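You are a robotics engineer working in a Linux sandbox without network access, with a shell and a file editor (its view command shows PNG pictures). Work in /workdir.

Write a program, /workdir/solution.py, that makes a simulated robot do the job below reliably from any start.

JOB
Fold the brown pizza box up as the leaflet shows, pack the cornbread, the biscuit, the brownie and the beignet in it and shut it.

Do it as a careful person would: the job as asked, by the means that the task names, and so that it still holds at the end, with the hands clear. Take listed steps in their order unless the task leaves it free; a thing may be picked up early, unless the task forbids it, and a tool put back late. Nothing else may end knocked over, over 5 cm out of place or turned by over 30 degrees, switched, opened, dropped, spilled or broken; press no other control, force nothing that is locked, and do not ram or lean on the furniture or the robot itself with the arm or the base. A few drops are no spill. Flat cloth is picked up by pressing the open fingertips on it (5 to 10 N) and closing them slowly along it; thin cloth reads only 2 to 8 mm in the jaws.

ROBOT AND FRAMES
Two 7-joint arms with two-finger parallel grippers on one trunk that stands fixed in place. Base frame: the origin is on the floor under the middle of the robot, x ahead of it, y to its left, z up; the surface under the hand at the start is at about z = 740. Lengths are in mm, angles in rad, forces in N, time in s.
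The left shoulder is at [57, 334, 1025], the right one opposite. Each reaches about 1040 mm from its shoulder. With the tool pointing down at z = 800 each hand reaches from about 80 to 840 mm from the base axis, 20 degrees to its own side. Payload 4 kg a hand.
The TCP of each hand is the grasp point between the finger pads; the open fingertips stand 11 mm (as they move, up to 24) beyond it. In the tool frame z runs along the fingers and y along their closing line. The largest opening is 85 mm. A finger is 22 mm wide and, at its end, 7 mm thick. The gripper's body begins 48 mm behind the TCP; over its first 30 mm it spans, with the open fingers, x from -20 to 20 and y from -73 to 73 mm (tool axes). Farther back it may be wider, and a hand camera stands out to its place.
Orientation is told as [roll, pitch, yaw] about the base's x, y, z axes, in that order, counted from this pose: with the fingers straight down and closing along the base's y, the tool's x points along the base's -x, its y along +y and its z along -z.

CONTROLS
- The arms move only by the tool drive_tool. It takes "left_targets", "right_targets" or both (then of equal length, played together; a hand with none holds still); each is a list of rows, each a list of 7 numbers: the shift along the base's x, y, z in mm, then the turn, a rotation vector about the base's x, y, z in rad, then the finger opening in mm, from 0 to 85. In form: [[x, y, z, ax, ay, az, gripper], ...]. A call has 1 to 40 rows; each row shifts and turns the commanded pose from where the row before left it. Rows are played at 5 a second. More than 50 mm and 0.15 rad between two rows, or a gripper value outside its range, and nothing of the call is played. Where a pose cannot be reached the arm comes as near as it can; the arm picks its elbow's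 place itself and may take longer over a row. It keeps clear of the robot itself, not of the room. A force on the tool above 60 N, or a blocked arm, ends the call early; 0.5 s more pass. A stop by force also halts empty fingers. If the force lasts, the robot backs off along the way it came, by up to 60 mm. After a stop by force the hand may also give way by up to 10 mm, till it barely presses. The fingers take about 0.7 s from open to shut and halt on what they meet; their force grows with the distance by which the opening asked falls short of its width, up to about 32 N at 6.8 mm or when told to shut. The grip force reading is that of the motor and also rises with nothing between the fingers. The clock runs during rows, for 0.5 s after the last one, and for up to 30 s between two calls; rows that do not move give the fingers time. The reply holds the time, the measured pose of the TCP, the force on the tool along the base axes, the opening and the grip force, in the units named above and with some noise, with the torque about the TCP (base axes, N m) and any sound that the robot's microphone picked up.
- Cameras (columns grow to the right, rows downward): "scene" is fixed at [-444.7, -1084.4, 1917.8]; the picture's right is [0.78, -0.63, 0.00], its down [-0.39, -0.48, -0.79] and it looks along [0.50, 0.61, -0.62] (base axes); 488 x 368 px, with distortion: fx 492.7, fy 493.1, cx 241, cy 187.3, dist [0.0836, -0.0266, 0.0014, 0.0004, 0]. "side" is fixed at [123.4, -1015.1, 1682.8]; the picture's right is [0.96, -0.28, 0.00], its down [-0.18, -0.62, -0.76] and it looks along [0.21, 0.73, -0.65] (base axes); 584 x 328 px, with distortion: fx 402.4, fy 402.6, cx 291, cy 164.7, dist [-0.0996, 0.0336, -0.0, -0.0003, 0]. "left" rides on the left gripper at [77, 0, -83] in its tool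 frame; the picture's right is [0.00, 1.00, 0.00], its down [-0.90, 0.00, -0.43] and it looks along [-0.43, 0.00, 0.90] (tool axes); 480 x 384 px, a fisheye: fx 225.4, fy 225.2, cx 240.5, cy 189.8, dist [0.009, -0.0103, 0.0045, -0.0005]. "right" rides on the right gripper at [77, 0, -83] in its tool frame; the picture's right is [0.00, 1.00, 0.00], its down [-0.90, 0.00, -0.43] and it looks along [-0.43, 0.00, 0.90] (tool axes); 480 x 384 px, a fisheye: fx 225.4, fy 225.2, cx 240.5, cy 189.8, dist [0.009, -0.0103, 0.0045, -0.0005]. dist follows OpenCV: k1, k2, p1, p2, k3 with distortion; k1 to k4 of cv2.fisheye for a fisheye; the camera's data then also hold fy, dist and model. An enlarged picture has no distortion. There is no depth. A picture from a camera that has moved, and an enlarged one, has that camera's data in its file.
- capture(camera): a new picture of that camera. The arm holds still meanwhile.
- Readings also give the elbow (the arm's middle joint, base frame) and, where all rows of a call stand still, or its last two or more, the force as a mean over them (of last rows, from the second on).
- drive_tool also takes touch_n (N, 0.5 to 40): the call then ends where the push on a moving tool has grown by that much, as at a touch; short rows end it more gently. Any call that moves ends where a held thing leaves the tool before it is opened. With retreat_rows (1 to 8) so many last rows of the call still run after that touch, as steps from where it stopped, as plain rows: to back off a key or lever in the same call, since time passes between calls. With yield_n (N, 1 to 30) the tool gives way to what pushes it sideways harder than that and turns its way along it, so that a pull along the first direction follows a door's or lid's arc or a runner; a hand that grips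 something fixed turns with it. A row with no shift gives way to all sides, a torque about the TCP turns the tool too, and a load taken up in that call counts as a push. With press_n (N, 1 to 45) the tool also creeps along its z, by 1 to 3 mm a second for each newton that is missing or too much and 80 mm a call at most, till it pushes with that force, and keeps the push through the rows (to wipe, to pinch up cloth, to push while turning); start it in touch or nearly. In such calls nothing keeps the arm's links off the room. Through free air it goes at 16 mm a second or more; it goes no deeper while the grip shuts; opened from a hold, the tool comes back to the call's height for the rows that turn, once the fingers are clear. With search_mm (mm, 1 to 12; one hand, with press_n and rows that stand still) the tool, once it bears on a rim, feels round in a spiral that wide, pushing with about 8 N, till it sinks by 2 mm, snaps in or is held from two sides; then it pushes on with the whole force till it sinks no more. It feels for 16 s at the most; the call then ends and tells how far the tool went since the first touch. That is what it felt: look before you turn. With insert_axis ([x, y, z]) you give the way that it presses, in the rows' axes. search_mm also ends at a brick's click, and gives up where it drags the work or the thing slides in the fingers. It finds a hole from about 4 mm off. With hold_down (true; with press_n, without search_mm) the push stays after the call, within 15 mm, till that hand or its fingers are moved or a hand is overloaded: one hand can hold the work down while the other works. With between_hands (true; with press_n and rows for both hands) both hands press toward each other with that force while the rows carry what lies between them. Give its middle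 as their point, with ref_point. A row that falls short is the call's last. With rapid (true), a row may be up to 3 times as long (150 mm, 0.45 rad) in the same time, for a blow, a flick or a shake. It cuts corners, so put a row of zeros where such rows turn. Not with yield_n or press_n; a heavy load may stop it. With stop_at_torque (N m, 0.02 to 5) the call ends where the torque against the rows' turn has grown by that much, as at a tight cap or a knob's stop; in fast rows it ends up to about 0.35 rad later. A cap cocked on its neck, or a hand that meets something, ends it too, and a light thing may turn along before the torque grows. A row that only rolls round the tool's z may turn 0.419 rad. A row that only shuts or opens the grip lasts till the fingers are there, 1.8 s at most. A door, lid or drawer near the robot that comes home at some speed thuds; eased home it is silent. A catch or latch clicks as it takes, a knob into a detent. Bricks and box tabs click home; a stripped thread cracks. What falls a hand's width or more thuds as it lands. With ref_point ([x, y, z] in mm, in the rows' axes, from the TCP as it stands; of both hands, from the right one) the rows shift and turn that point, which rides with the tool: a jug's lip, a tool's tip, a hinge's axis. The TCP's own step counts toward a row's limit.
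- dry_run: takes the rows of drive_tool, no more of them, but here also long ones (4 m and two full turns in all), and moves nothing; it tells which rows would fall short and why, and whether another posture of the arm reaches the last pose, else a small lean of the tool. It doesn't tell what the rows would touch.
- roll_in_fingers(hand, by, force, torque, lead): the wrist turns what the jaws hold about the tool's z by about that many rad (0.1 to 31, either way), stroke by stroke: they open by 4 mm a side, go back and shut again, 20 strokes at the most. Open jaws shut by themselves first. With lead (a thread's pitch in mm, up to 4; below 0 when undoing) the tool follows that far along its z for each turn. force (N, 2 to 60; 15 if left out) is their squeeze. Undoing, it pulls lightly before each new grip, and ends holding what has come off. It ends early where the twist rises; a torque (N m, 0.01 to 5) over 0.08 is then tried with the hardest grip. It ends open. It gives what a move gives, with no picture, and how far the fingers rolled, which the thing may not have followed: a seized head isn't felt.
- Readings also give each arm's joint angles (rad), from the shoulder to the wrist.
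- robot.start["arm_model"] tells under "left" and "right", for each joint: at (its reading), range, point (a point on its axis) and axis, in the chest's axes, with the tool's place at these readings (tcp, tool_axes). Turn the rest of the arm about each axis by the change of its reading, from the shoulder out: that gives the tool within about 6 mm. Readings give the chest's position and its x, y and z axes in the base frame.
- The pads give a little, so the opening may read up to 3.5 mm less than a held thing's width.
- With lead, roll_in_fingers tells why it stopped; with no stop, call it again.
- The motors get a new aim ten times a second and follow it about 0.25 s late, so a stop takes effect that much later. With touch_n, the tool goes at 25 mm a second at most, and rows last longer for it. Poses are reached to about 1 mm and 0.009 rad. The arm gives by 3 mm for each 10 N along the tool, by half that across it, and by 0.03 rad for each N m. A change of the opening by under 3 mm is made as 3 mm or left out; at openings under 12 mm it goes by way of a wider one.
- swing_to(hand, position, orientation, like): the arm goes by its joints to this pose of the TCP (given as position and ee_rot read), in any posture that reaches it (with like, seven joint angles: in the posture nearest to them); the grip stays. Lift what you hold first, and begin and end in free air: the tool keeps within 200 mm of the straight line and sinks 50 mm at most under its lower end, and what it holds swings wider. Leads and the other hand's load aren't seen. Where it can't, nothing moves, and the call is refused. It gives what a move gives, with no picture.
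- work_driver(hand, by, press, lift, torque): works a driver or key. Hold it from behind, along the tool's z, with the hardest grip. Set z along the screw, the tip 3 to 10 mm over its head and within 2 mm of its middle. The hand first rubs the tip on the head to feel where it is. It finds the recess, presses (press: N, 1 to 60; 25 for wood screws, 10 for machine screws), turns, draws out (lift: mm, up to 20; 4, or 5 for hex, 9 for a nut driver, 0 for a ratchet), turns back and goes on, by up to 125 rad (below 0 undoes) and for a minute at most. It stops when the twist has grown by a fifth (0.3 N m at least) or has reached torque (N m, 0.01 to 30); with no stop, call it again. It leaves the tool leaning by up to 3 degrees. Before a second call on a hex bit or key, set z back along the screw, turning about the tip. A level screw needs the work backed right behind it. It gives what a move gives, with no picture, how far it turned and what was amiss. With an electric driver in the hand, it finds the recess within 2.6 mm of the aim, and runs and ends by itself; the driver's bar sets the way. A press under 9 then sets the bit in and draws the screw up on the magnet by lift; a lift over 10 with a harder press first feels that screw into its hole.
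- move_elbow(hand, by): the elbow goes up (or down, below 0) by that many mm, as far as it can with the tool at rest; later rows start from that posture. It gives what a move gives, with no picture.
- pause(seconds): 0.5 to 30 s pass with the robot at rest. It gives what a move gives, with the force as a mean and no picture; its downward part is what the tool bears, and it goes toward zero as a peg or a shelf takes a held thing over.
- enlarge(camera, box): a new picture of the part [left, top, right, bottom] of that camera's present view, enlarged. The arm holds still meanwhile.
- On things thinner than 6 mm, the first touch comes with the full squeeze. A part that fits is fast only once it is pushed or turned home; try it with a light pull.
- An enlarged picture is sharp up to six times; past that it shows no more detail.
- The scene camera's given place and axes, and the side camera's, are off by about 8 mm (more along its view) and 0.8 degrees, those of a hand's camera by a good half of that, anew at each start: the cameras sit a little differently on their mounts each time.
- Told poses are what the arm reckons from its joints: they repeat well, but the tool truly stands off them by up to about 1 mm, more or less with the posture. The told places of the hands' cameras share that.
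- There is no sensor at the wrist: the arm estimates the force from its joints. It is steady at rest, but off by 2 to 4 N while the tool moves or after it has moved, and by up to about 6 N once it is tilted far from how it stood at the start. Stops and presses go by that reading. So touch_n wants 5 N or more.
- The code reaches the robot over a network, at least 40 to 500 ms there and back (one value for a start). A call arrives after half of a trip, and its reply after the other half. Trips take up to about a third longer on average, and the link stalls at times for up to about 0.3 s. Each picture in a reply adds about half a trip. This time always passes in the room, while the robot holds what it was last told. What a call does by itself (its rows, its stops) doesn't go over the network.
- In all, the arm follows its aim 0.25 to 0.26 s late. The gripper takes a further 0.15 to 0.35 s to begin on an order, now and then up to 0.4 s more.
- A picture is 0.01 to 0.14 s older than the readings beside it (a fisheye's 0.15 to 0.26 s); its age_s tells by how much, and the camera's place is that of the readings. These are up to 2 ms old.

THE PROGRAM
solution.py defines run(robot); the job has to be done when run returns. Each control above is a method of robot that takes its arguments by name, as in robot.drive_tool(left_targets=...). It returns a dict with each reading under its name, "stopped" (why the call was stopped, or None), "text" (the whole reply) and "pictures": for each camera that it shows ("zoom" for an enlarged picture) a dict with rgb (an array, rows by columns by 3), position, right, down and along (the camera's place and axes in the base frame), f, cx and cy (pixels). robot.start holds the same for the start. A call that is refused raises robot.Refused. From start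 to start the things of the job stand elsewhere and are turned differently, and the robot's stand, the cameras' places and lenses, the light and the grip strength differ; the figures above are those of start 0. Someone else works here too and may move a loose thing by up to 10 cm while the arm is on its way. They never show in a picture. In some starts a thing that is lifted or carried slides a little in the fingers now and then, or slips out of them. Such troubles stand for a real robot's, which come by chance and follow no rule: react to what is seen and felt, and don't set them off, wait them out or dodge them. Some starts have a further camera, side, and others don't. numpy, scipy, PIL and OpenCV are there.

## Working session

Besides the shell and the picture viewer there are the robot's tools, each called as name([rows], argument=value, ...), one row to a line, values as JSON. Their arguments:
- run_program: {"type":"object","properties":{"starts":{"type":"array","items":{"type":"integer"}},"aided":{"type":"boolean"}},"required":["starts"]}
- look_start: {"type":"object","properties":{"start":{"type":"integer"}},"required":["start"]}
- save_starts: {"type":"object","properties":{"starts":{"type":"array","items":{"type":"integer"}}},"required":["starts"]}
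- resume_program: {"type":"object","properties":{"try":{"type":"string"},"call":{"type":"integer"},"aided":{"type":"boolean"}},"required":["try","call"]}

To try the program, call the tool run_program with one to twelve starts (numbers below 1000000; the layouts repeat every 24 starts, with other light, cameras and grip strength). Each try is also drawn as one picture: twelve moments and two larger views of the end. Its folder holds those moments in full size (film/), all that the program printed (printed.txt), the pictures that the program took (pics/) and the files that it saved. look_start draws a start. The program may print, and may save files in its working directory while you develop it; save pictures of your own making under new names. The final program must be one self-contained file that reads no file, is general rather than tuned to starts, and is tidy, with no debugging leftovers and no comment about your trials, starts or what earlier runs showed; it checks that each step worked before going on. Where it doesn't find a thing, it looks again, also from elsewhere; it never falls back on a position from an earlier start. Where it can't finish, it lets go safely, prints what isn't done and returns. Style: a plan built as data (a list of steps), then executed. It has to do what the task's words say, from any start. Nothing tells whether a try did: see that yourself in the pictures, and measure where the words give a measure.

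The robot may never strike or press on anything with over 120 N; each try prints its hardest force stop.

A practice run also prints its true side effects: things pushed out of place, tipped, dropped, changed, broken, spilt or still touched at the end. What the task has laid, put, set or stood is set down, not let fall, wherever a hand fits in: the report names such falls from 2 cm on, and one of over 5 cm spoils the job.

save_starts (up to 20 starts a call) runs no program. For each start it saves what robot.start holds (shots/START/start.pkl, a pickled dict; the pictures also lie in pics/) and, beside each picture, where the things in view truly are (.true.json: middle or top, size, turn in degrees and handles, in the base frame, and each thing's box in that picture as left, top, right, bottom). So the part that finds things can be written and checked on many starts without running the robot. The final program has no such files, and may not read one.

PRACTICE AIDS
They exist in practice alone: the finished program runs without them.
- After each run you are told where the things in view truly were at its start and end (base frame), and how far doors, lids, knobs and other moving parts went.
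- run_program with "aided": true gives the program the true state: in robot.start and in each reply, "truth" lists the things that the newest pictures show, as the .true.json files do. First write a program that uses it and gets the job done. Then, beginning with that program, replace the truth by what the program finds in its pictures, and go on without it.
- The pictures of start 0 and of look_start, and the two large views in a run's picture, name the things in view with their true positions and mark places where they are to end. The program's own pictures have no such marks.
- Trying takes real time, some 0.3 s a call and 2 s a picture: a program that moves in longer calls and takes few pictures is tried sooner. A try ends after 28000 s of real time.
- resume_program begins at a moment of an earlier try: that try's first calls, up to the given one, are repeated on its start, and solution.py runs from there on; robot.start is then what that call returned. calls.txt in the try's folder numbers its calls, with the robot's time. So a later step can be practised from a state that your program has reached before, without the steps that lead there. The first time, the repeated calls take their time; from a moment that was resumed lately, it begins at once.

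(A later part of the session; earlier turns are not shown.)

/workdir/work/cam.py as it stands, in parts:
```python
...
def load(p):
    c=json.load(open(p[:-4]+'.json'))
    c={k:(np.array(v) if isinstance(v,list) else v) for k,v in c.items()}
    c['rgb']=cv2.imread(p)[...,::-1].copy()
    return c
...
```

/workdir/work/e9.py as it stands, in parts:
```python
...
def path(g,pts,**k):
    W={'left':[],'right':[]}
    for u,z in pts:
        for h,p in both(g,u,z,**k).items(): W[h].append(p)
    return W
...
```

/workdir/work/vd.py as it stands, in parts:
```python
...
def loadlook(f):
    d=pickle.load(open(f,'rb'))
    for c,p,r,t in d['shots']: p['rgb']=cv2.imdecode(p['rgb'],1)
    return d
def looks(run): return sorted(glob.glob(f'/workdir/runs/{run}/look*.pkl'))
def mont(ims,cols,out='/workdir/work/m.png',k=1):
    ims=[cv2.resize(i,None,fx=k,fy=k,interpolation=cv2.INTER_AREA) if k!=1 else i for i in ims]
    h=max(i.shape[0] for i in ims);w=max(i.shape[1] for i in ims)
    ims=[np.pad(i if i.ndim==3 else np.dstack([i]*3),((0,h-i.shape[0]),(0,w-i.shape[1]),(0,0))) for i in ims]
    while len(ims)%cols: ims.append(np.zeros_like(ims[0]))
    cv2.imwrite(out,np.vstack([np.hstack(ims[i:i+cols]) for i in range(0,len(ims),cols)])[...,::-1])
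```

```bash
cd /workdir/work; cat s_skills.py
```

```text
# ---------------------------------------------------------------- handling the card

def watch(job, **kwargs):
    """Raise both hands over the box and look at all of it."""
    def stance():
        box = job.box
        left = box.tip((0, 20, 170), box.reachable("left", [(0, 20, 170)], tool(270, 0, 4)))
        if box.angles["back wall"] > 12:
            return dict(left=left, right=box.tip((0, -330, 270), tool(180, 0, -15)))
        spot = (0, -200, 170)
        return dict(left=left, right=box.tip(spot, box.reachable("right", [spot], tool(90, 0, -4))))

    job.arms.travel(**{hand: job.arms.raised(hand, 130) for hand in HANDS})
    for _ in range(3):
        job.arms.travel(**stance())
        if job.look(**kwargs) < 40:
            return
    raise Trouble("the box does not stay in place")


def hover(job, stance):
    """Go to the poses that stance() gives and make sure that the box is still under them."""
    job.arms.travel(**stance())
    if job.look() > 12:
        raise Trouble("the box has been moved")


def drag(job, goal):
    """Slide the box toward a place with a fingertip on its floor and one on its lid."""
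    arms, start = job.arms, job.box.place.copy()
    spots = {"left": (0, 20), "right": (0, -220)}
    stretch = max(np.linalg.norm(Frame(*goal).world((*spot, 0)) - job.box.world((*spot, 0)))
                  for spot in spots.values())
    way = (goal - start) * min(1.2, 110 / stretch)
    frames = [Frame(*(start + way * t)) for t in np.linspace(0, 1, 6)]
    axes = {}
    for hand, spot in spots.items():
        points = [frame.world((*spot, 0)) - TABLE * Z for frame in frames]
        axes[hand] = Frame().reachable(hand, points, tool(WORK_YAW[hand], 0, 5 * SIDE[hand]))

    def fingers(frame, height):
        return {hand: frame.tip((*spot, height), frame.axes.T @ axes[hand]) for hand, spot in spots.items()}

    arms.travel(**fingers(frames[0], 90))
    arms.travel(20, **fingers(frames[0], 15))
    arms.follow(4, **fingers(frames[0], -5))
    arms.follow(8, **{hand: [fingers(frame, -5)[hand] for frame in frames[1:]] for hand in HANDS})
    arms.travel(**{hand: arms.raised(hand, 90) for hand in HANDS})


def square_up(job, inset, clearance):
    """Bring the box square to the table: this far in from its edge and from other things."""
    for _ in range(10):
        goal = np.array([job.table_edge + inset, min(job.free_until - clearance[0], clearance[1]), 0])
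        if np.all(np.abs(job.box.place - goal) < (8, 15, 3)):
            return
        drag(job, goal)
        watch(job)
    raise Trouble("the box does not slide into place")


def holder_axes(box, hand, spot, lean):
    return box.reachable(hand, [(*spot, 0)], tool(WORK_YAW[hand], 0, lean * SIDE[hand]))


def edge_lift(finger, length, to, overlap):
    """The arc on which a fingertip, pushed against a flat panel's edge, lifts it by friction."""
    return [finger(length * cos(a) - overlap * cos(a / 2), (length - 0.3 * overlap) * sin(a))
            for a in range(0, to + 1, 5)]


Crease = namedtuple("Crease", "hand yaw hinge length holder peak hold lean late_lean")
CREASES = {
    "far wall": Crease("right", 90, (86.5, -10), 54.5, (-20, 10), 153, 8, 0, 18),
    "near wall": Crease("left", 270, (-86.5, 10), 54.5, (20, -10), 155, 8, 0, 18),
    "near wing": Crease("left", 270, (-82.4, -230), 45.6, (20, -250), 159, 8, 10, 18),
    "far wing": Crease("right", 90, (82.4, -250), 45.6, (-20, -230), 155, 8, 0, 18),
    "flap": Crease("right", 180, (0, -320), 45.5, (0, -215), 125, 0, 0, 0),
}


def crease(job, name, attempt=0):
    """Fold a panel up from the table and overbend it, so that it springs back to upright."""
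    arms, box, spec = job.arms, job.box, CREASES[name]
    hand, holder, length = spec.hand, OTHER[spec.hand], spec.length
    hinge, outward = np.array([*spec.hinge, 0]), np.array([*PANELS[name].outward, 0])
    upright = tool(spec.yaw)
    pad_back = (0, -7 * np.sign(upright[:, 1] @ outward), 0)

    def leaned(lean):
        return turn(np.cross(Z, outward), 2) @ tool(spec.yaw, 0, lean * SIDE[hand])

    least = next((lean for lean in range(spec.lean, 34, 2) if np.linalg.norm(
        box.to_wrist(hand, hinge + outward * length / 2, leaned(lean))) < REACH[1]), 34)

    def finger(out, height, late=0):
        lean = least + late * max(spec.late_lean - least, 0)
        return box.tip(hinge + outward * out + Z * (height + 8.5 * sin(lean)), leaned(lean), 0, pad_back)

    def against(angle):
        radius, gap = length - 12, np.interp(angle, [90, 130], [7, 1.5])
        return finger(radius * cos(angle) + gap * sin(angle), radius * sin(angle) - gap * cos(angle),
                      np.interp(angle, [90, 120], [0.5, 1]))

    def hold(height):
        return box.tip((*spec.holder, height), holder_axes(box, holder, spec.holder, 24))

    hover(job, lambda: {hand: finger(length + 8, 100), holder: hold(100)})
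    arms.travel(25, **{hand: finger(length + 8, 12), holder: hold(18)})
    lies_flat = box.angles[name] < 14
    arms.press(holder, 35, **{hand: finger(length + 7, -4.5 if lies_flat else 0)})
    if lies_flat:
        overlap = 13 + 2 * attempt
        arms.follow(3, **{hand: finger(length - overlap, -4.5), holder: arms.shifted(holder, box.axes @ outward * 4)})
        arms.follow(5, **{hand: edge_lift(finger, length, 50, overlap)})
        arms.follow(12, **{hand: [finger(length + 9, length * 0.75), finger(length + 11, 10), finger(length + 11, 0)]})
    scale = length / 54.5
    arms.follow(6, **{hand: [finger(length + 3, 0), finger(length - 7, 0), finger(length - 11, 10 * scale),
                             finger(length - 17 * scale, 20 * scale), finger(25.5 * scale, 31 * scale, 0.2),
                             finger(13.5, length - 15.5, 0.4), against(90)]})
    peak = spec.peak + (4 * attempt if box.angles[name] > 50 else 0)
    arms.follow(10, **{hand: [against(a) for a in np.linspace(95, peak, 7)]})
    if spec.hold:
        arms.wait(spec.hold)
    arms.follow(15, **{hand: [against(a) for a in np.linspace(peak, 90, 5)]
                       + [finger(length - 12, length - 10, 1), finger(length - 12, 100, 1)]})
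    arms.travel(**{holder: arms.raised(holder, 100)})
    watch(job, unsure=[name])


def fold_ears(job, end, attempt=0):
    """Sweep the two ears at one end of the side walls in over the floor."""
    arms, box = job.arms, job.box
    e = 1 if end == "front" else -1
    hand = "left" if end == "front" else "right"
    holder, spot = OTHER[hand], (0, -40 * e)
    ears = {s: f"{side} {end} ear" for side, s in (("far", 1), ("near", -1))}

    def finger(s, angle, height=22):
        axes = box.reachable(hand, [(125 * s, 135 * e, 22), (40 * s, 60 * e, 22)], tool(WORK_YAW[hand], 0, 8 * e))
        along, normal = np.array([-sin(angle), cos(angle)]), np.array([cos(angle), sin(angle)])
        thickness = max(np.abs(normal) @ (7, 11), np.abs(normal) @ (13.5, 7.5)) + CARD / 2
        u, v = np.array([86.5, 88.3]) + 45 * along + thickness * normal
        return box.tip((u * s, v * e, height), axes)

    def hold(height):
        return box.tip((*spot, height), holder_axes(box, holder, spot, 18))

    hover(job, lambda: {hand: box.tip((0, 120 * e, 110), holder_axes(box, hand, (0, 120 * e), 8)), holder: hold(100)})
    arms.travel(25, **{holder: hold(18)})
    arms.press(holder, 25)
    for s, name in ears.items():
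        if box.angles[name] > EAR_FOLDED:
            continue
        arms.travel(**{hand: finger(s, -35, 100)})
        arms.travel(25, **{hand: finger(s, -35)})
        arms.follow(10, **{hand: [finger(s, a) for a in range(-30, 146, 5)]})
        arms.wait(8)
        arms.follow(15, **{hand: [finger(s, a) for a in range(145, 54, -15)] + [finger(s, 55, 100)]})
    arms.travel(**{holder: arms.raised(holder, 100)})
    watch(job, unsure=list(ears.values()))


EAR_FOLDED = 60


def roll_front(job, attempt=0):
    """Raise the front wall, roll the inner wall over the ears and press its tabs home."""
    arms, box = job.arms, job.box
    press_spot = (-68, 84, 55)
    tilt = next((t for t in range(0, 24, 2) if np.linalg.norm(
        box.to_wrist("right", press_spot, tool(90, t - 12, -30))) > REACH[0]), 24)

    def pusher(v, height, opening=0, lean=2):
        return box.tip((0, v, height), tool(180, 0, lean), opening, (0, opening / 2 + 7, 0))

    def swing(radius, angle, dv=0, dz=0, opening=0, lean=2):
        return pusher(91.5 + radius * cos(angle) + dv, radius * sin(angle) + dz, opening, lean)

    def jaws(v, height, opening, lean=0):
        return box.tip((0, v, height), tool(180, 0, lean), opening, (0, -opening / 2, 0))

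    def hold(height):
        return box.tip((0, -30, height), holder_axes(box, "right", (0, -30), 15))

    hover(job, lambda: dict(left=pusher(215, 100), right=hold(100)))
    arms.travel(25, left=pusher(214, 12), right=hold(18))
    arms.press("right", 35, left=pusher(214, -4.5))
    overlap = 12 + 2 * attempt
    arms.follow(3, left=pusher(206.5 - overlap, -4.5), right=arms.shifted("right", box.axes @ Y * 3))
    arms.follow(5, left=edge_lift(lambda out, height: pusher(151 + out, height), 55.5, 60, overlap))
    arms.follow(12, left=[pusher(218, 50), pusher(220, 8)])
    arms.follow(6, left=[pusher(208, 8), pusher(198, 18), swing(104, 26, 6, -17), swing(104, 35, 6, -17)])
    arms.follow(8, left=[swing(104, a, 5, -16) for a in (45, 55, 62)])
    arms.follow(8, left=[swing(91, 70, 3, 0, 20, 6), swing(91, 85, 2, 0, 38, 12),
                         swing(91, 97, 0, 0, 38, 16), swing(91, 108, 0, 0, 38, 20)])
    arms.follow(6, left=[jaws(98, 62, 38, 20), jaws(94, 52, 38, 20), jaws(94, 42, 38, 20)])
    for height, opening, lean in ((32, 38, 12), (26, 36, 6), (22, 30, 0), (19, 22, 0), (17, 14, 0)):
        arms.follow(6, 1, left=jaws(94, height, opening, lean))
    arms.set_opening("left", 5)
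    arms.follow(2, left=box.tip((0, 88, 12), tool(180, tilt), 5))

    def presser(height):
        return box.tip((*press_spot[:2], height), tool(90, tilt - 12, -30), 0, (6, 0, 0))

    arms.travel(right=arms.raised("right", 70))
    arms.follow(right=presser(88))
    arms.travel(15, right=presser(76))
    arms.press("right", 40)
    arms.wait(8)
    arms.travel(right=[presser(88), hold(130)])
    arms.let_go("left", 45)
    watch(job, unsure=["front wall", "wall top", "inner wall"])


def raise_back(job, attempt=0):
    """Swing the lid up by its flap, so that the back wall is creased against the ears."""
    arms, box = job.arms, job.box

    def grip(angle, opening, out=0):
        lean = min(box.angles["flap"] - 90 + angle, 25)
        radius = 228.5 + 2 * min(angle / 20, 1)
        return box.tip((0, -91.5 - radius * cos(angle) + (16 + out) * sin(lean),
                        1.5 + radius * sin(angle) + (16 + out) * cos(lean)), tool(180, 0, lean), opening)

    def hold(height):
        return box.tip((0, 20, height), holder_axes(box, "left", (0, 20), 24))

    hover(job, lambda: dict(left=hold(100), right=grip(0, 30, 80)))
    arms.travel(25, left=hold(18), right=grip(0, 30, 40))
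    arms.press("left", 28, right=grip(0, 30))
    arms.follow(still=4, right=grip(0, 0))
    arms.follow(20, right=[grip(a, 0) for a in np.linspace(5, 92, 18)])
    arms.wait(8)
    arms.follow(20, right=[grip(a, 0) for a in np.linspace(87, 52, 8)])
    arms.follow(still=3, right=grip(52, 30))
    arms.adopt("right")
    arms.travel(right=grip(52, 30, 60), left=arms.raised("left", 100))
    box.angles.update({"back wall": 35, "lid": 15})
    watch(job, unsure=["back wall", "lid", "flap"])


def shut_lid(job, attempt=0):
    """Bring the lid over with one open hand while the other tucks the flap in."""
    arms, box = job.arms, job.box

    def closer(angle, radius, opening, lean, out=0):
        """The front finger on the lid, which has swung this far; the other behind the back wall."""
        along, outside = np.array([-cos(angle), sin(angle)]), np.array([-sin(angle), -cos(angle)])
        root = np.array([-91.5, 1.5]) + 55 * (along if angle <= 90 else np.array([0, 1]))
        face = np.clip(-4 * outside @ (cos(lean), -sin(lean)), -1, 1)
        return box.tip((0, *(root + radius * along + (1.5 + out) * outside)), tool(180, 0, lean), opening,
                       (0, -(opening / 2 + 3.5 + 3.5 * face), 0))

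    def rising(angle):
        return closer(angle, 135 - 0.9 * (angle - 50), max(angle - 60, 0), -60 + 0.55 * (angle - 50))

    def falling(angle):
        return closer(angle, np.interp(angle, [90, 150, 186], [99, 76, 74]), np.interp(angle, [90, 130], [30, 85]),
                      np.interp(angle, [90, 140], [-38, -30]))

    def tucker(v, height, lean):
        return box.tip((0, v, height), tool(270, 0, lean), 0, (-11, 0, 0))

    def hold(height):
        return box.tip((0, 80, height), tool(270, 0, 38))

    hover(job, lambda: dict(left=hold(120), right=box.tip((0, -330, 260), tool(180, 0, -20))))
    arms.travel(left=hold(78), right=box.tip((0, -300, 110), tool(180, 0, -58)))
    arms.press("left", 26, right=closer(50, 135, 0, -60, 25))
    arms.follow(15, right=[rising(a) for a in range(50, 91, 5)])
    arms.follow(12, right=[falling(a) for a in range(95, 141, 5)])
    arms.travel(20, left=[hold(74), tucker(130, 72, 38), tucker(130, 78, 0)])
    arms.follow(8, right=[falling(a) for a in range(145, 161, 5)])
    arms.follow(6, left=[tucker(112, 78, 0), tucker(100, 70, 4), tucker(88, 64, 10), tucker(77, 63, 15)])
    arms.follow(3, right=[falling(168), falling(175)])
    arms.travel(15, left=[tucker(100, 66, 15), tucker(130, 100, 15)])
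    arms.follow(3, right=falling(183))
    arms.wait(8)
    arms.travel(8, right=[arms.shifted("right", box.axes @ (0, -6, 10)), arms.shifted("right", box.axes @ (0, -20, 90))])
    box.angles.update({"back wall": 89, "lid": 90, "flap": 88})
    watch(job, unsure=["lid"])


# ---------------------------------------------------------------- handling the food

def pack(job, name, attempt=0):
    """Lift a pastry with a light grip and set it down on its spot in the box."""
    arms, kind = job.arms, FOODS[name]
    job.find_food(name)
    food = job.foods[name]
    yaw = 235 + wrap(food.place[2] - 235, 90)
    width = kind.size[1 - int(round((yaw - food.place[2]) / 90)) % 2]

    def jaws(frame, point, heading, opening):
        return frame.tip(point, tool(heading), width)._replace(opening=opening)

    def over(height, opening):
        return jaws(Frame(*food.place[:2]), (0, 0, height), yaw, opening)

    def inside(height, opening):
        return jaws(job.box, (*kind.spot, height), 270, opening)

    arms.travel(left=over(120, width + 12))
    arms.travel(left=over(70, width + 12))
    arms.travel(12, left=over(food.rest + 14, width + 12))
    grip = width - kind.squeeze
    arms.set_opening("left", grip)
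    arms.travel(15, left=over(90, grip))
    arms.travel(25, left=inside(90, grip))
    arms.travel(15, left=inside(35, grip))
    arms.follow(6, left=inside(CARD + 14.5, grip))
    arms.let_go("left", width + 5)
    arms.travel(20, left=inside(110, width + 5))
    job.packed.add(name)
    watch(job)


Kind = namedtuple("Kind", "size squeeze spot")
FOODS = {
    "cornbread": Kind((48, 48, 28), 2, (36, -38)),
    "biscuit": Kind((53, 53, 31), 3, (-36, -38)),
    "brownie": Kind((50, 46, 24), 4, (36, 35)),
    "beignet": Kind((54, 54, 29), 5, (-36, 35)),
}
```

```bash
cd /workdir; ls; nproc; free -g
```

```text
pics
runs
shots
solution.py
start0
work
2
               total        used        free      shared  buff/cache   available
Mem:               3           0           3           0           0           3
Swap:              0           0           0
```

```bash
cd /workdir/work; cat vd.py vl.py v1.py v2.py; ls ../runs ../runs/024_start15 | head -120
```

```text
import pickle,glob,cv2,numpy as np
def loadlook(f):
    d=pickle.load(open(f,'rb'))
    for c,p,r,t in d['shots']: p['rgb']=cv2.imdecode(p['rgb'],1)
    return d
def looks(run): return sorted(glob.glob(f'/workdir/runs/{run}/look*.pkl'))
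def mont(ims,cols,out='/workdir/work/m.png',k=1):
    ims=[cv2.resize(i,None,fx=k,fy=k,interpolation=cv2.INTER_AREA) if k!=1 else i for i in ims]
    h=max(i.shape[0] for i in ims);w=max(i.shape[1] for i in ims)
    ims=[np.pad(i if i.ndim==3 else np.dstack([i]*3),((0,h-i.shape[0]),(0,w-i.shape[1]),(0,0))) for i in ims]
    while len(ims)%cols: ims.append(np.zeros_like(ims[0]))
    cv2.imwrite(out,np.vstack([np.hstack(ims[i:i+cols]) for i in range(0,len(ims),cols)])[...,::-1])
import pickle,glob,json,time
exec(open('/workdir/work/s_base.py').read()+open('/workdir/work/s_model.py').read()+open('/workdir/work/s_vision.py').read())
from vd import *
np.set_printoptions(precision=2,suppress=True,linewidth=200)
def pose_of(r,h):
    return Pose(np.array(r[h+'_position'],float),Rotation.from_euler('xyz',r[h+'_ee_rot']).as_matrix()@FINGERS_DOWN,r[h+'_gripper_width'])
def start(s):
    st=pickle.load(open(f'/workdir/shots/{s}/start.pkl','rb')); T={}
    for f in glob.glob(f'/workdir/shots/{s}/pics/*.true.json'):
        for t in json.load(open(f))['things']: T[t['name']]=t
    return st,T
def cam_pose(p,w=0):
    C=np.array([p['right'],p['down'],p['along']]).T; T=np.array([[0,1,0],[-.9036,0,-.4284],[-.4284,0,.9036]]).T
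    R=C@T.T; return Pose(p['position']-R@[77,0,-83],R,w)
def views_of(d,mounts): return [View(c,p,cam_pose(p,r.get(c+'_gripper_width',0)),mounts[c]) for c,p,r,t in d['shots']]
def true_box(d):
    b=Box(*d['place']); T=dict(d['truth'])
    for n in b.angles:
        if n in T: b.angles[n]=T[n]['now']
    return b
def draw(v,solids,k=2,img=None):
    im=cv2.resize(v.lens['rgb'] if img is None else img,None,fx=k,fy=k,interpolation=cv2.INTER_CUBIC)
    l,i,n=v.silhouette(solids)
    for p in v.project(np.hstack(solids)[l,i]): cv2.circle(im,tuple(np.round(((p+.5)*k-.5)*8).astype(int)),8,(255,0,0),-1,shift=3)
    return im
from vl import *
for run in ('024_start15','024_start11','024_start8','024_start9'):
    mounts={h:np.zeros(6) for h in HANDS}; L=[loadlook(f) for f in looks(run)[:4]]
    V=[v for d in L for v in views_of(d,mounts)]; b=true_box(L[0]); t=time.time()
    st,sh=fit_outline(box_shape,b.state,np.r_[20,20,5,np.zeros(14),[5,5,5,.5,.5,.5]*2],V,{v:v.warmth for v in V},.04,(12,8,5,3,2,2))
    print(run,st[:3],b.place,sh,mounts,time.time()-t)
    for v in V:
        s2,sh=fit_outline(box_shape,st,np.r_[20,20,5],[v],{v:v.warmth},.04); print('  ',v.hand[0],s2[:3]-st[:3],round(sh,2),end='')
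    print()
    pickle.dump(mounts,open(f'/tmp/mount_{run}.pkl','wb'))
    if run=='024_start15': mont([draw(v,box_shape(st))[:540] for v in V[4:]],2)
from vl import *
import vl
names='side earu earv chu chv iw0 iw1 iwend wingu w1 w2 w3 wm flapv f0 f1'.split()
P0=np.array([141,139,148,129,129,82,79,206.5,128,-203,-294,-312,0,-365.5,77,64.])
def outl(p):
    side,earu,earv,chu,chv,iw0,iw1,iwend,wingu,w1,w2,w3,wm,flapv,f0,f1=p
    O={n:P.outline for n,P in PANELS.items()}
    O['inner wall']=mirrored([(iw0,153.5),(iw1,iwend),(63,iwend),(62,iwend+3),(32,iwend+3),(31,iwend)])
    O['flap']=mirrored([(f1,flapv),(f0,-320)])
    wing=[(82.4,-151),(90.4+wm*.3,-153+wm),(103.4+wm*.7,-165+wm*.7),(118.4+wm*.8,-185+wm*.6),(wingu,w1),(wingu,w2),(82.4,w3)]
    ear=[(88,88.3),(earu,88.3),(earu,chv),(chu,earv),(88,earv)]
    for sd,s in(('near',-1),('far',1)):
        O[sd+' wall']=[(86.5*s,-88.3),(side*s,-88.3),(side*s,88.3),(86.5*s,88.3)]; O[sd+' wing']=[(u*s,v) for u,v in wing]
        for e,k in(('back',-1),('front',1)): O[f'{sd} {e} ear']=[(u*s,v*k) for u,v in ear]
    return O
O0=outl(P0)
def rg(o,o0):
    c=np.array(o,float);c0=np.array(o0,float)
    return np.vstack([np.linspace(a,b,int(np.linalg.norm(b0-a0)/5)+1,endpoint=False) for a,b,a0,b0 in zip(c,np.roll(c,-1,0),c0,np.roll(c0,-1,0))])
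def shape(s):
    f=Frame(*s[:3]); O=outl(s[3:]); return [f.world(stack([rg(O[n],O0[n])]*3,(0,1.5,3))) for n in O]
print(names)
for run in ('024_start15','024_start11','024_start8','024_start9'):
    mounts={h:np.zeros(6) for h in HANDS}; L=[loadlook(f) for f in looks(run)[:4]]
    V=[v for d in L for v in views_of(d,mounts)]; b=true_box(L[0])
    st,sh=fit_outline(box_shape,b.state,np.r_[20,20,5,np.zeros(14),[5,5,5,.5,.5,.5]*2],V,{v:v.warmth for v in V},.04,(12,8,5,3,2,2))
    s=np.r_[b.place,P0]
    for _ in range(2):
        s[:3]=b.place
        s,sh=fit_outline(shape,s,np.r_[.1,.1,1,np.ones(16)*4,[5,5,5,.5,.5,.5]*2],V,{v:v.warmth for v in V},.04,(5,3,3,2,2))
    print(run,s[:3]-b.place,s[3:]-P0,round(sh,2),*mounts.values())
    if run.endswith('9'):
        v=V[6]; mont([draw(v,shape(s),3)[:600,350:1100],draw(v,shape(s),3,np.dstack([np.clip(v.warmth*900+100,0,255).astype(np.uint8)]*3))[:600,350:1100]],2)
../runs:
003_start6
004_start6
005_start10
006_start10
007_start10
008_start10
009_start10
010_start20
011_start20
012_start9
013_start9
014_start9
015_start9
016_start9
017_start9
018_start9
019_start9
020_start9
021_start9
022_start9
023_start9
024_start11
024_start15
024_start8
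024_start9

../runs/024_start15:
calls.txt
film
film.png
log.txt
look001.pkl
look002.pkl
look003.pkl
look004.pkl
look005.pkl
look006.pkl
look007.pkl
look008.pkl
look009.pkl
look010.pkl
look011.pkl
look012.pkl
look013.pkl
look014.pkl
look015.pkl
look016.pkl
look017.pkl
look018.pkl
look019.pkl
look020.pkl
look021.pkl
look022.pkl
look023.pkl
look024.pkl
look025.pkl
look026.pkl
look027.pkl
look028.pkl
look029.pkl
look030.pkl
look031.pkl
look032.pkl
look033.pkl
look034.pkl
look035.pkl
look036.pkl
look037.pkl
look038.pkl
pics
printed.txt
solution.py
```

View /workdir/work/m.png

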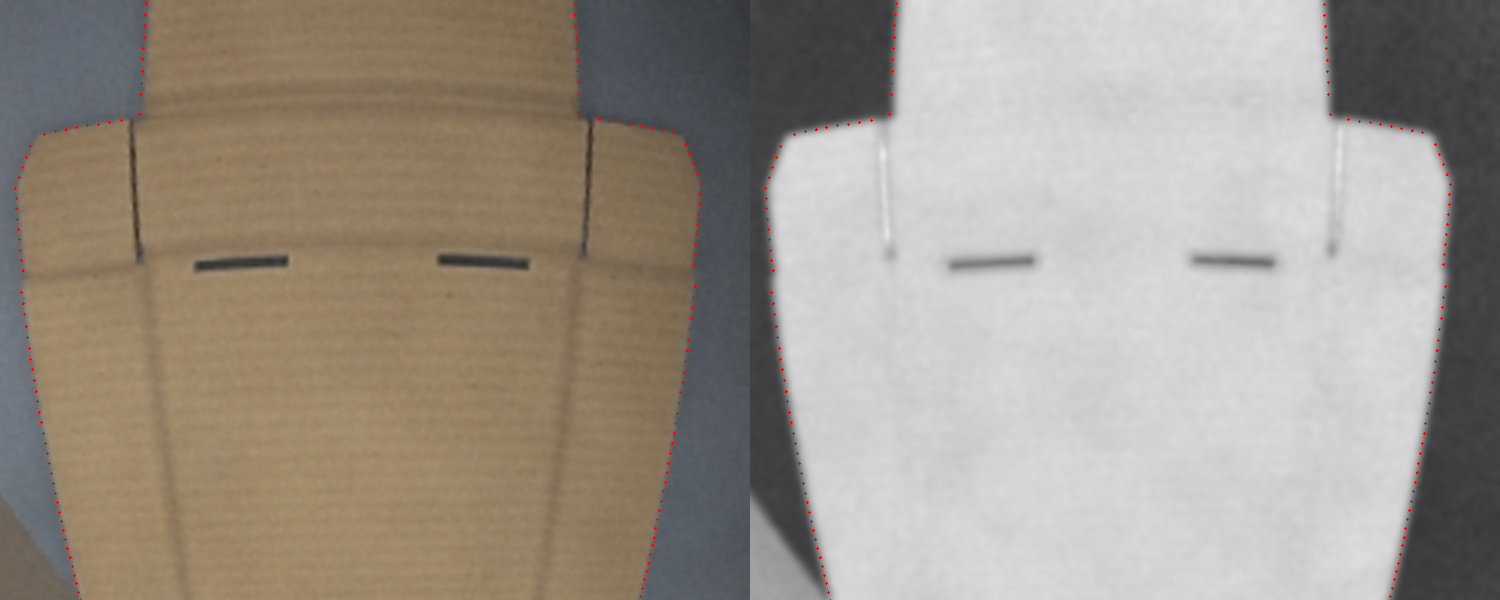

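```bash
cd /workdir/work; cat > /tmp/a.py <<'E'
import sys; sys.path.insert(0,'/workdir/work')
from vd import *
L=looks('024_start15')
for i,f in enumerate(L):
    d=loadlook(f); print(i+1,d['step'],d['kw'],[s[0] for s in d['shots']],np.round(d['place'],1))
ims=[]
for i in (0,1,2,3):
    d=loadlook(L[i]); ims+=[s[1]['rgb'] for s in d['shots']]
mont(ims,4)
E
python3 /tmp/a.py
```

```text
1 find the blank {} ['left', 'right'] [ 353.4 -334.4    4.8]
2 find the blank {} ['left', 'right'] [ 353.4 -334.4    4.8]
3 find the blank {} ['left', 'right'] [ 353.3 -334.4    4.8]
4 find the blank {} ['left', 'right'] [ 353.4 -334.4    4.8]
5 fold the far wall up {} ['left', 'right'] [ 351.  -319.6    2.4]
6 fold the far wall up {} ['left', 'right'] [ 351.  -319.6    2.4]
7 fold the far wall up {'unsure': ['far wall']} ['left', 'right'] [ 353.4 -323.2    2.1]
8 fold the near wall up {} ['left', 'right'] [ 374.8 -317.4    1.8]
9 fold the near wall up {} ['left', 'right'] [ 374.8 -317.4    1.8]
10 fold the near wall up {'unsure': ['near wall']} ['left', 'right'] [ 374.  -317.6    1.8]
11 fold the back ears in {} ['left', 'right'] [ 374.  -317.6    1.8]
12 fold the back ears in {'unsure': ['far back ear', 'near back ear']} ['left', 'right'] [ 374.8 -320.2    1.3]
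13 fold the front ears in {} ['left', 'right'] [ 374.8 -320.2    1.3]
14 fold the front ears in {'unsure': ['far front ear', 'near front ear']} ['left', 'right'] [ 375.  -320.2    1.3]
15 roll the front wall {} ['left', 'right'] [ 375.  -320.2    1.3]
16 roll the front wall {'unsure': ['front wall', 'wall top', 'inner wall']} ['left', 'right'] [ 375.7 -320.9    1.2]
17 fold the near wing {} ['left', 'right'] [ 372.7 -240.1    0.7]
18 fold the near wing {} ['left', 'right'] [ 372.7 -239.9    0.6]
19 fold the near wing {} ['left', 'right'] [ 368.6 -206.6    0.4]
20 fold the near wing {} ['left', 'right'] [ 3.686e+02 -2.066e+02  3.000e-01]
21 fold the near wing {'unsure': ['near wing']} ['left', 'right'] [ 368.4 -206.9    0.5]
22 fold the far wing {} ['left', 'right'] [ 368.3 -207.1    0.5]
23 fold the far wing {'unsure': ['far wing']} ['left', 'right'] [ 370.6 -212.4    0.4]
24 fold the flap {} ['left', 'right'] [ 3.706e+02 -2.124e+02  3.000e-01]
25 fold the flap {'unsure': ['flap']} ['left', 'right'] [ 3.734e+02 -2.194e+02  3.000e-01]
26 raise the back wall {} ['left', 'right'] [ 3.685e+02 -2.031e+02  1.000e-01]
27 raise the back wall {} ['left', 'right'] [ 3.685e+02 -2.031e+02  1.000e-01]
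28 raise the back wall {'unsure': ['back wall', 'lid', 'flap']} ['left', 'right'] [ 3.697e+02 -2.059e+02 -1.000e-01]
29 pack the cornbread {'food': 'cornbread'} ['left'] [ 370. -206.    0.]
30 pack the cornbread {} ['left', 'right'] [ 3.697e+02 -2.059e+02 -1.000e-01]
31 pack the biscuit {'food': 'biscuit'} ['left'] [ 370. -206.    0.]
32 pack the biscuit {} ['left', 'right'] [ 3.697e+02 -2.059e+02 -1.000e-01]
33 pack the brownie {'food': 'brownie'} ['left'] [ 370. -206.    0.]
34 pack the brownie {} ['left', 'right'] [ 3.697e+02 -2.059e+02 -1.000e-01]
35 pack the beignet {'food': 'beignet'} ['left'] [ 370. -206.    0.]
36 pack the beignet {} ['left', 'right'] [ 3.697e+02 -2.059e+02 -1.000e-01]
37 shut the lid {} ['left', 'right'] [ 3.697e+02 -2.059e+02 -1.000e-01]
38 shut the lid {'unsure': ['lid']} ['left', 'right'] [ 3.705e+02 -2.031e+02 -1.000e-01]
```

View /workdir/work/m.png

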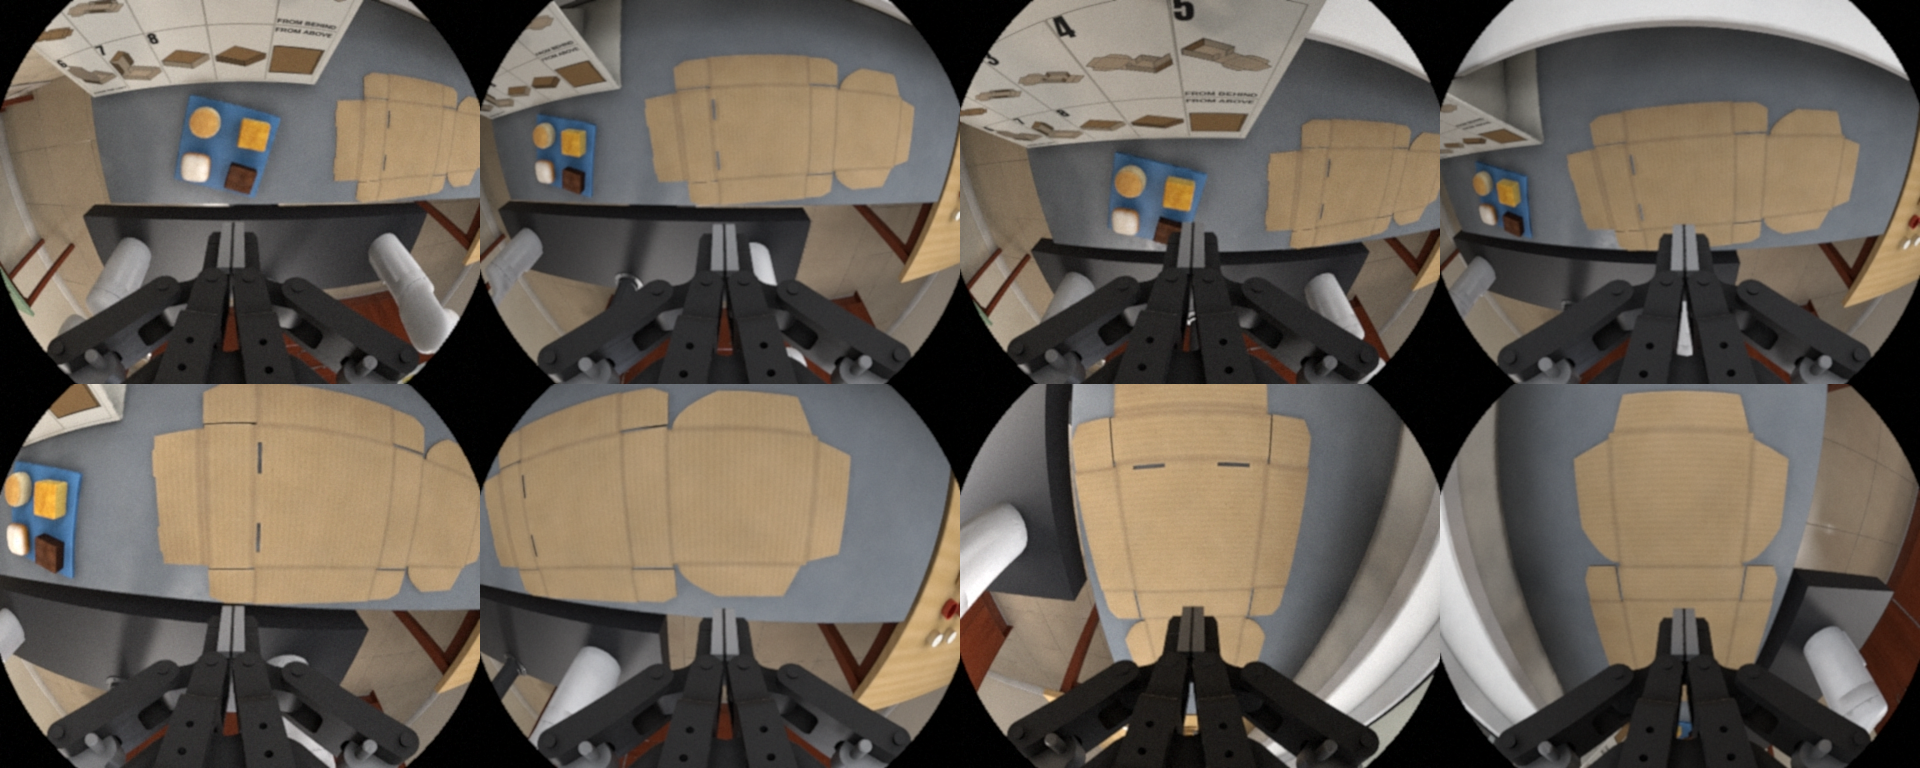

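View /workdir/work/m_scene0.png

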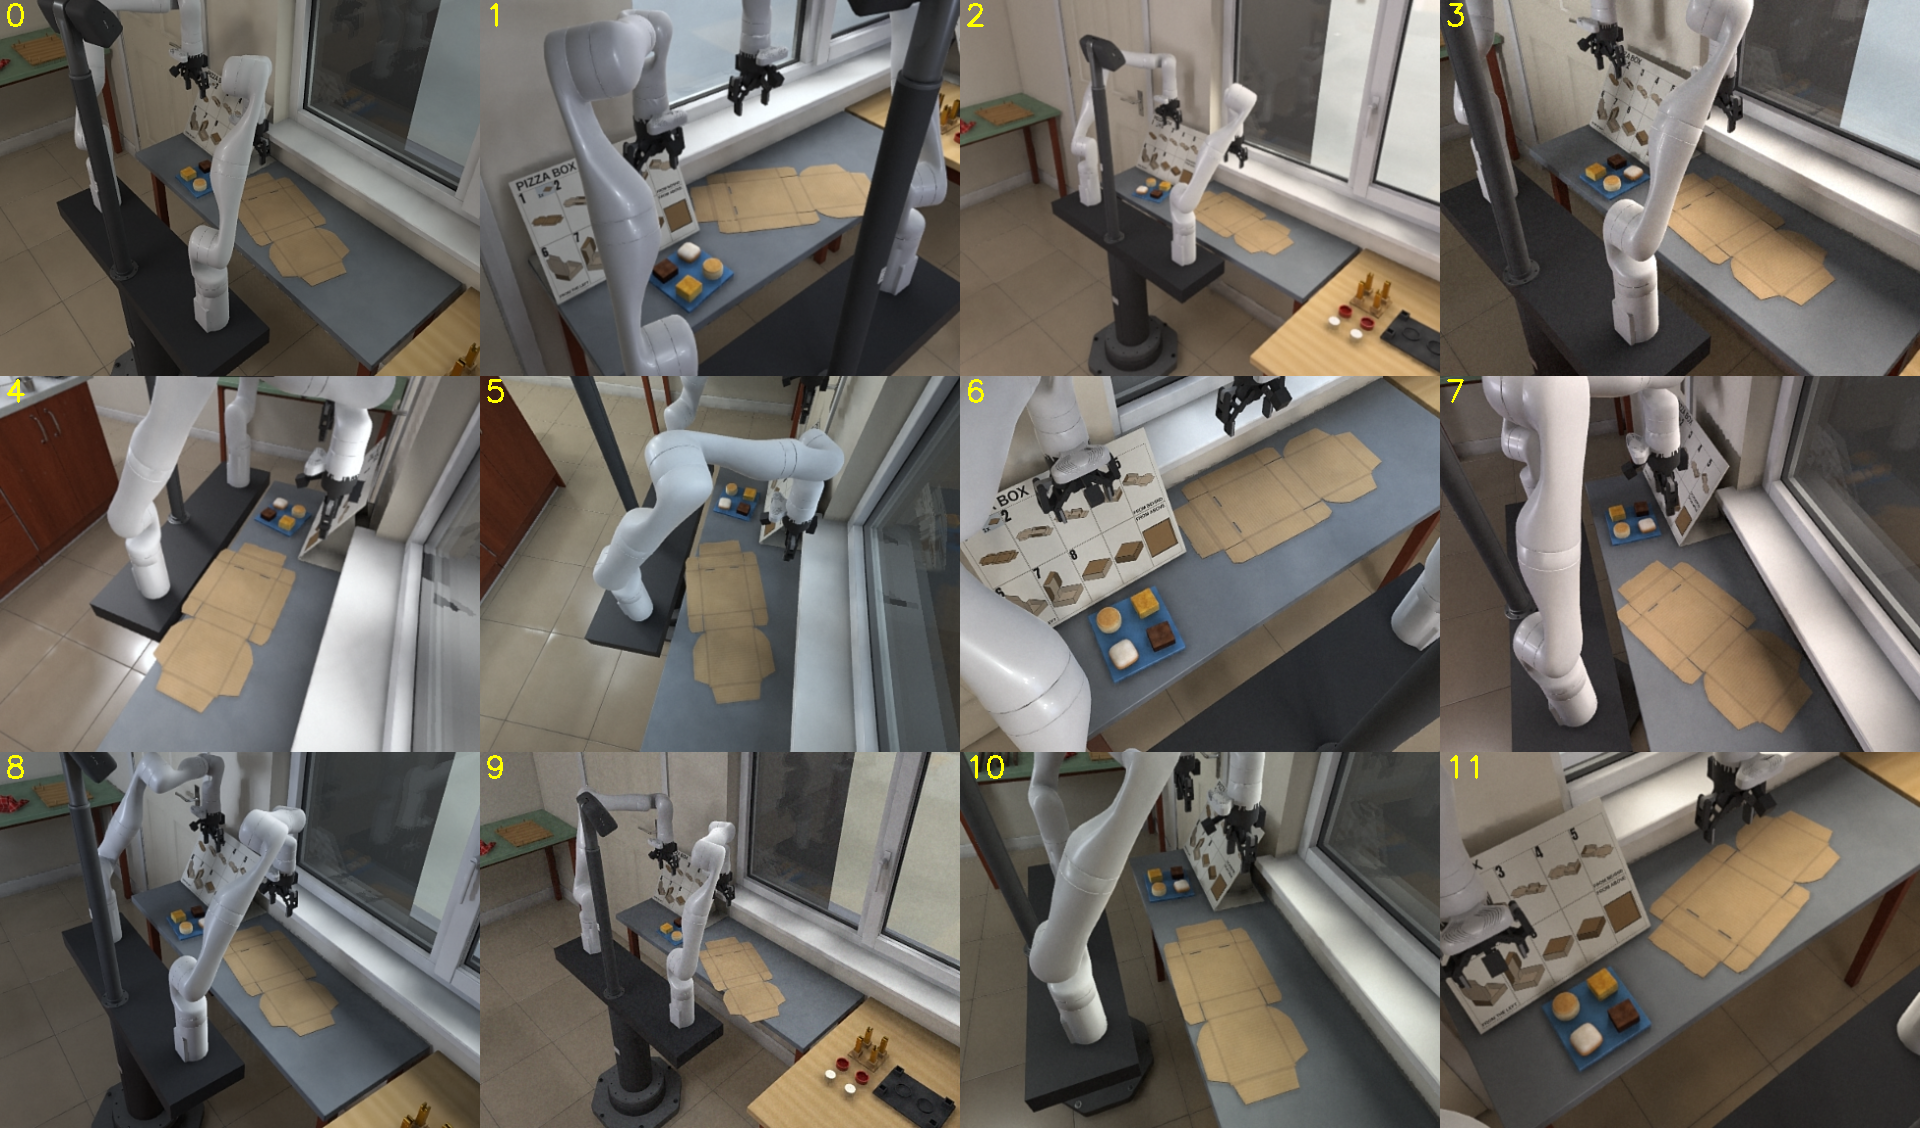

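```bash
cd /workdir/work; cat tab.py; python3 tab.py; python3 - <<'E'
import json,glob
for f in glob.glob('/workdir/shots/0/pics/*scene*.true.json'):
    for t in json.load(open(f))['things']:
        if 'pizza' not in t['name'] or t['name']=='brown pizza box': print({k:v for k,v in t.items() if k!='box'})
E
```

```text
import json,glob,pickle,numpy as np
for s in range(24):
    T={}
    for f in glob.glob(f'shots/{s}/pics/*.true.json'):
        for t in json.load(open(f))['things']: T[t['name']]=t
    st=pickle.load(open(f'shots/{s}/start.pkl','rb'))
    b=T['brown pizza box']; lf=T.get('box leaflet',{})
    oth={n:(t.get('centre'),t.get('size'),t.get('yaw')) for n,t in T.items() if 'pizza box' not in n and n not in('box leaflet','cornbread','biscuit','brownie','beignet')}
    print(s,'box',b['centre'][:2],round(b['yaw']%360-180),'leaf',lf.get('centre'),lf.get('yaw'),oth,[ (n[:3],T[n]['centre'][:2],T[n]['size']) for n in('cornbread','biscuit','brownie','beignet') if n in T],list(st['pictures']),np.round(st['left_position']),np.round(st['right_position']))
{'name': 'brown pizza box', 'centre': [518.0, -96.0, 741.0], 'size': [173.0, 183.0, 3.0], 'yaw': 166.0, 'tilt': 0, 'foot_top_z': [740.0, 743.0]}
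{'name': 'cornbread', 'centre': [377.0, 259.0, 764.0], 'size': [48.0, 48.0, 28.0], 'yaw': -89.0, 'tilt': 0, 'foot_top_z': [750.0, 778.0]}
{'name': 'biscuit', 'centre': [372.0, 175.0, 765.0], 'size': [53.0, 53.0, 31.0], 'yaw': -93.0, 'tilt': 0, 'foot_top_z': [750.0, 781.0]}
{'name': 'brownie', 'centre': [462.0, 255.0, 762.0], 'size': [50.0, 46.0, 24.0], 'yaw': -96.0, 'tilt': 0, 'foot_top_z': [750.0, 774.0]}
{'name': 'beignet', 'centre': [457.0, 170.0, 764.0], 'size': [54.0, 54.0, 29.0], 'yaw': -86.0, 'tilt': 0, 'foot_top_z': [750.0, 779.0]}
{'name': 'box leaflet', 'centre': [636.0, 332.0, 873.0], 'size': [420.0, 193.0, 265.0], 'yaw': -91.0, 'tilt': 0, 'foot_top_z': [740.0, 1005.0]}Traceback (most recent call last):
  File "/workdir/work/tab.py", line 6, in <module>
    st=pickle.load(open(f'shots/{s}/start.pkl','rb'))
                   ~~~~^^^^^^^^^^^^^^^^^^^^^^^^^^^^^
FileNotFoundError: [Errno 2] No such file or directory: 'shots/0/start.pkl'
```

```bash
cd /workdir/work; cat > /tmp/a.py <<'E'
import sys; sys.path.insert(0,'/workdir/work')
from vd import *
L=looks('024_start15')
ims=[]
for i in (6,7,10,12,14,16,21,23,25,28):
    d=loadlook(L[i-1]); ims+=[s[1]['rgb'][:300] for s in d['shots']]
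mont(ims,4)
E
python3 /tmp/a.py
```

```text
(no output)
```

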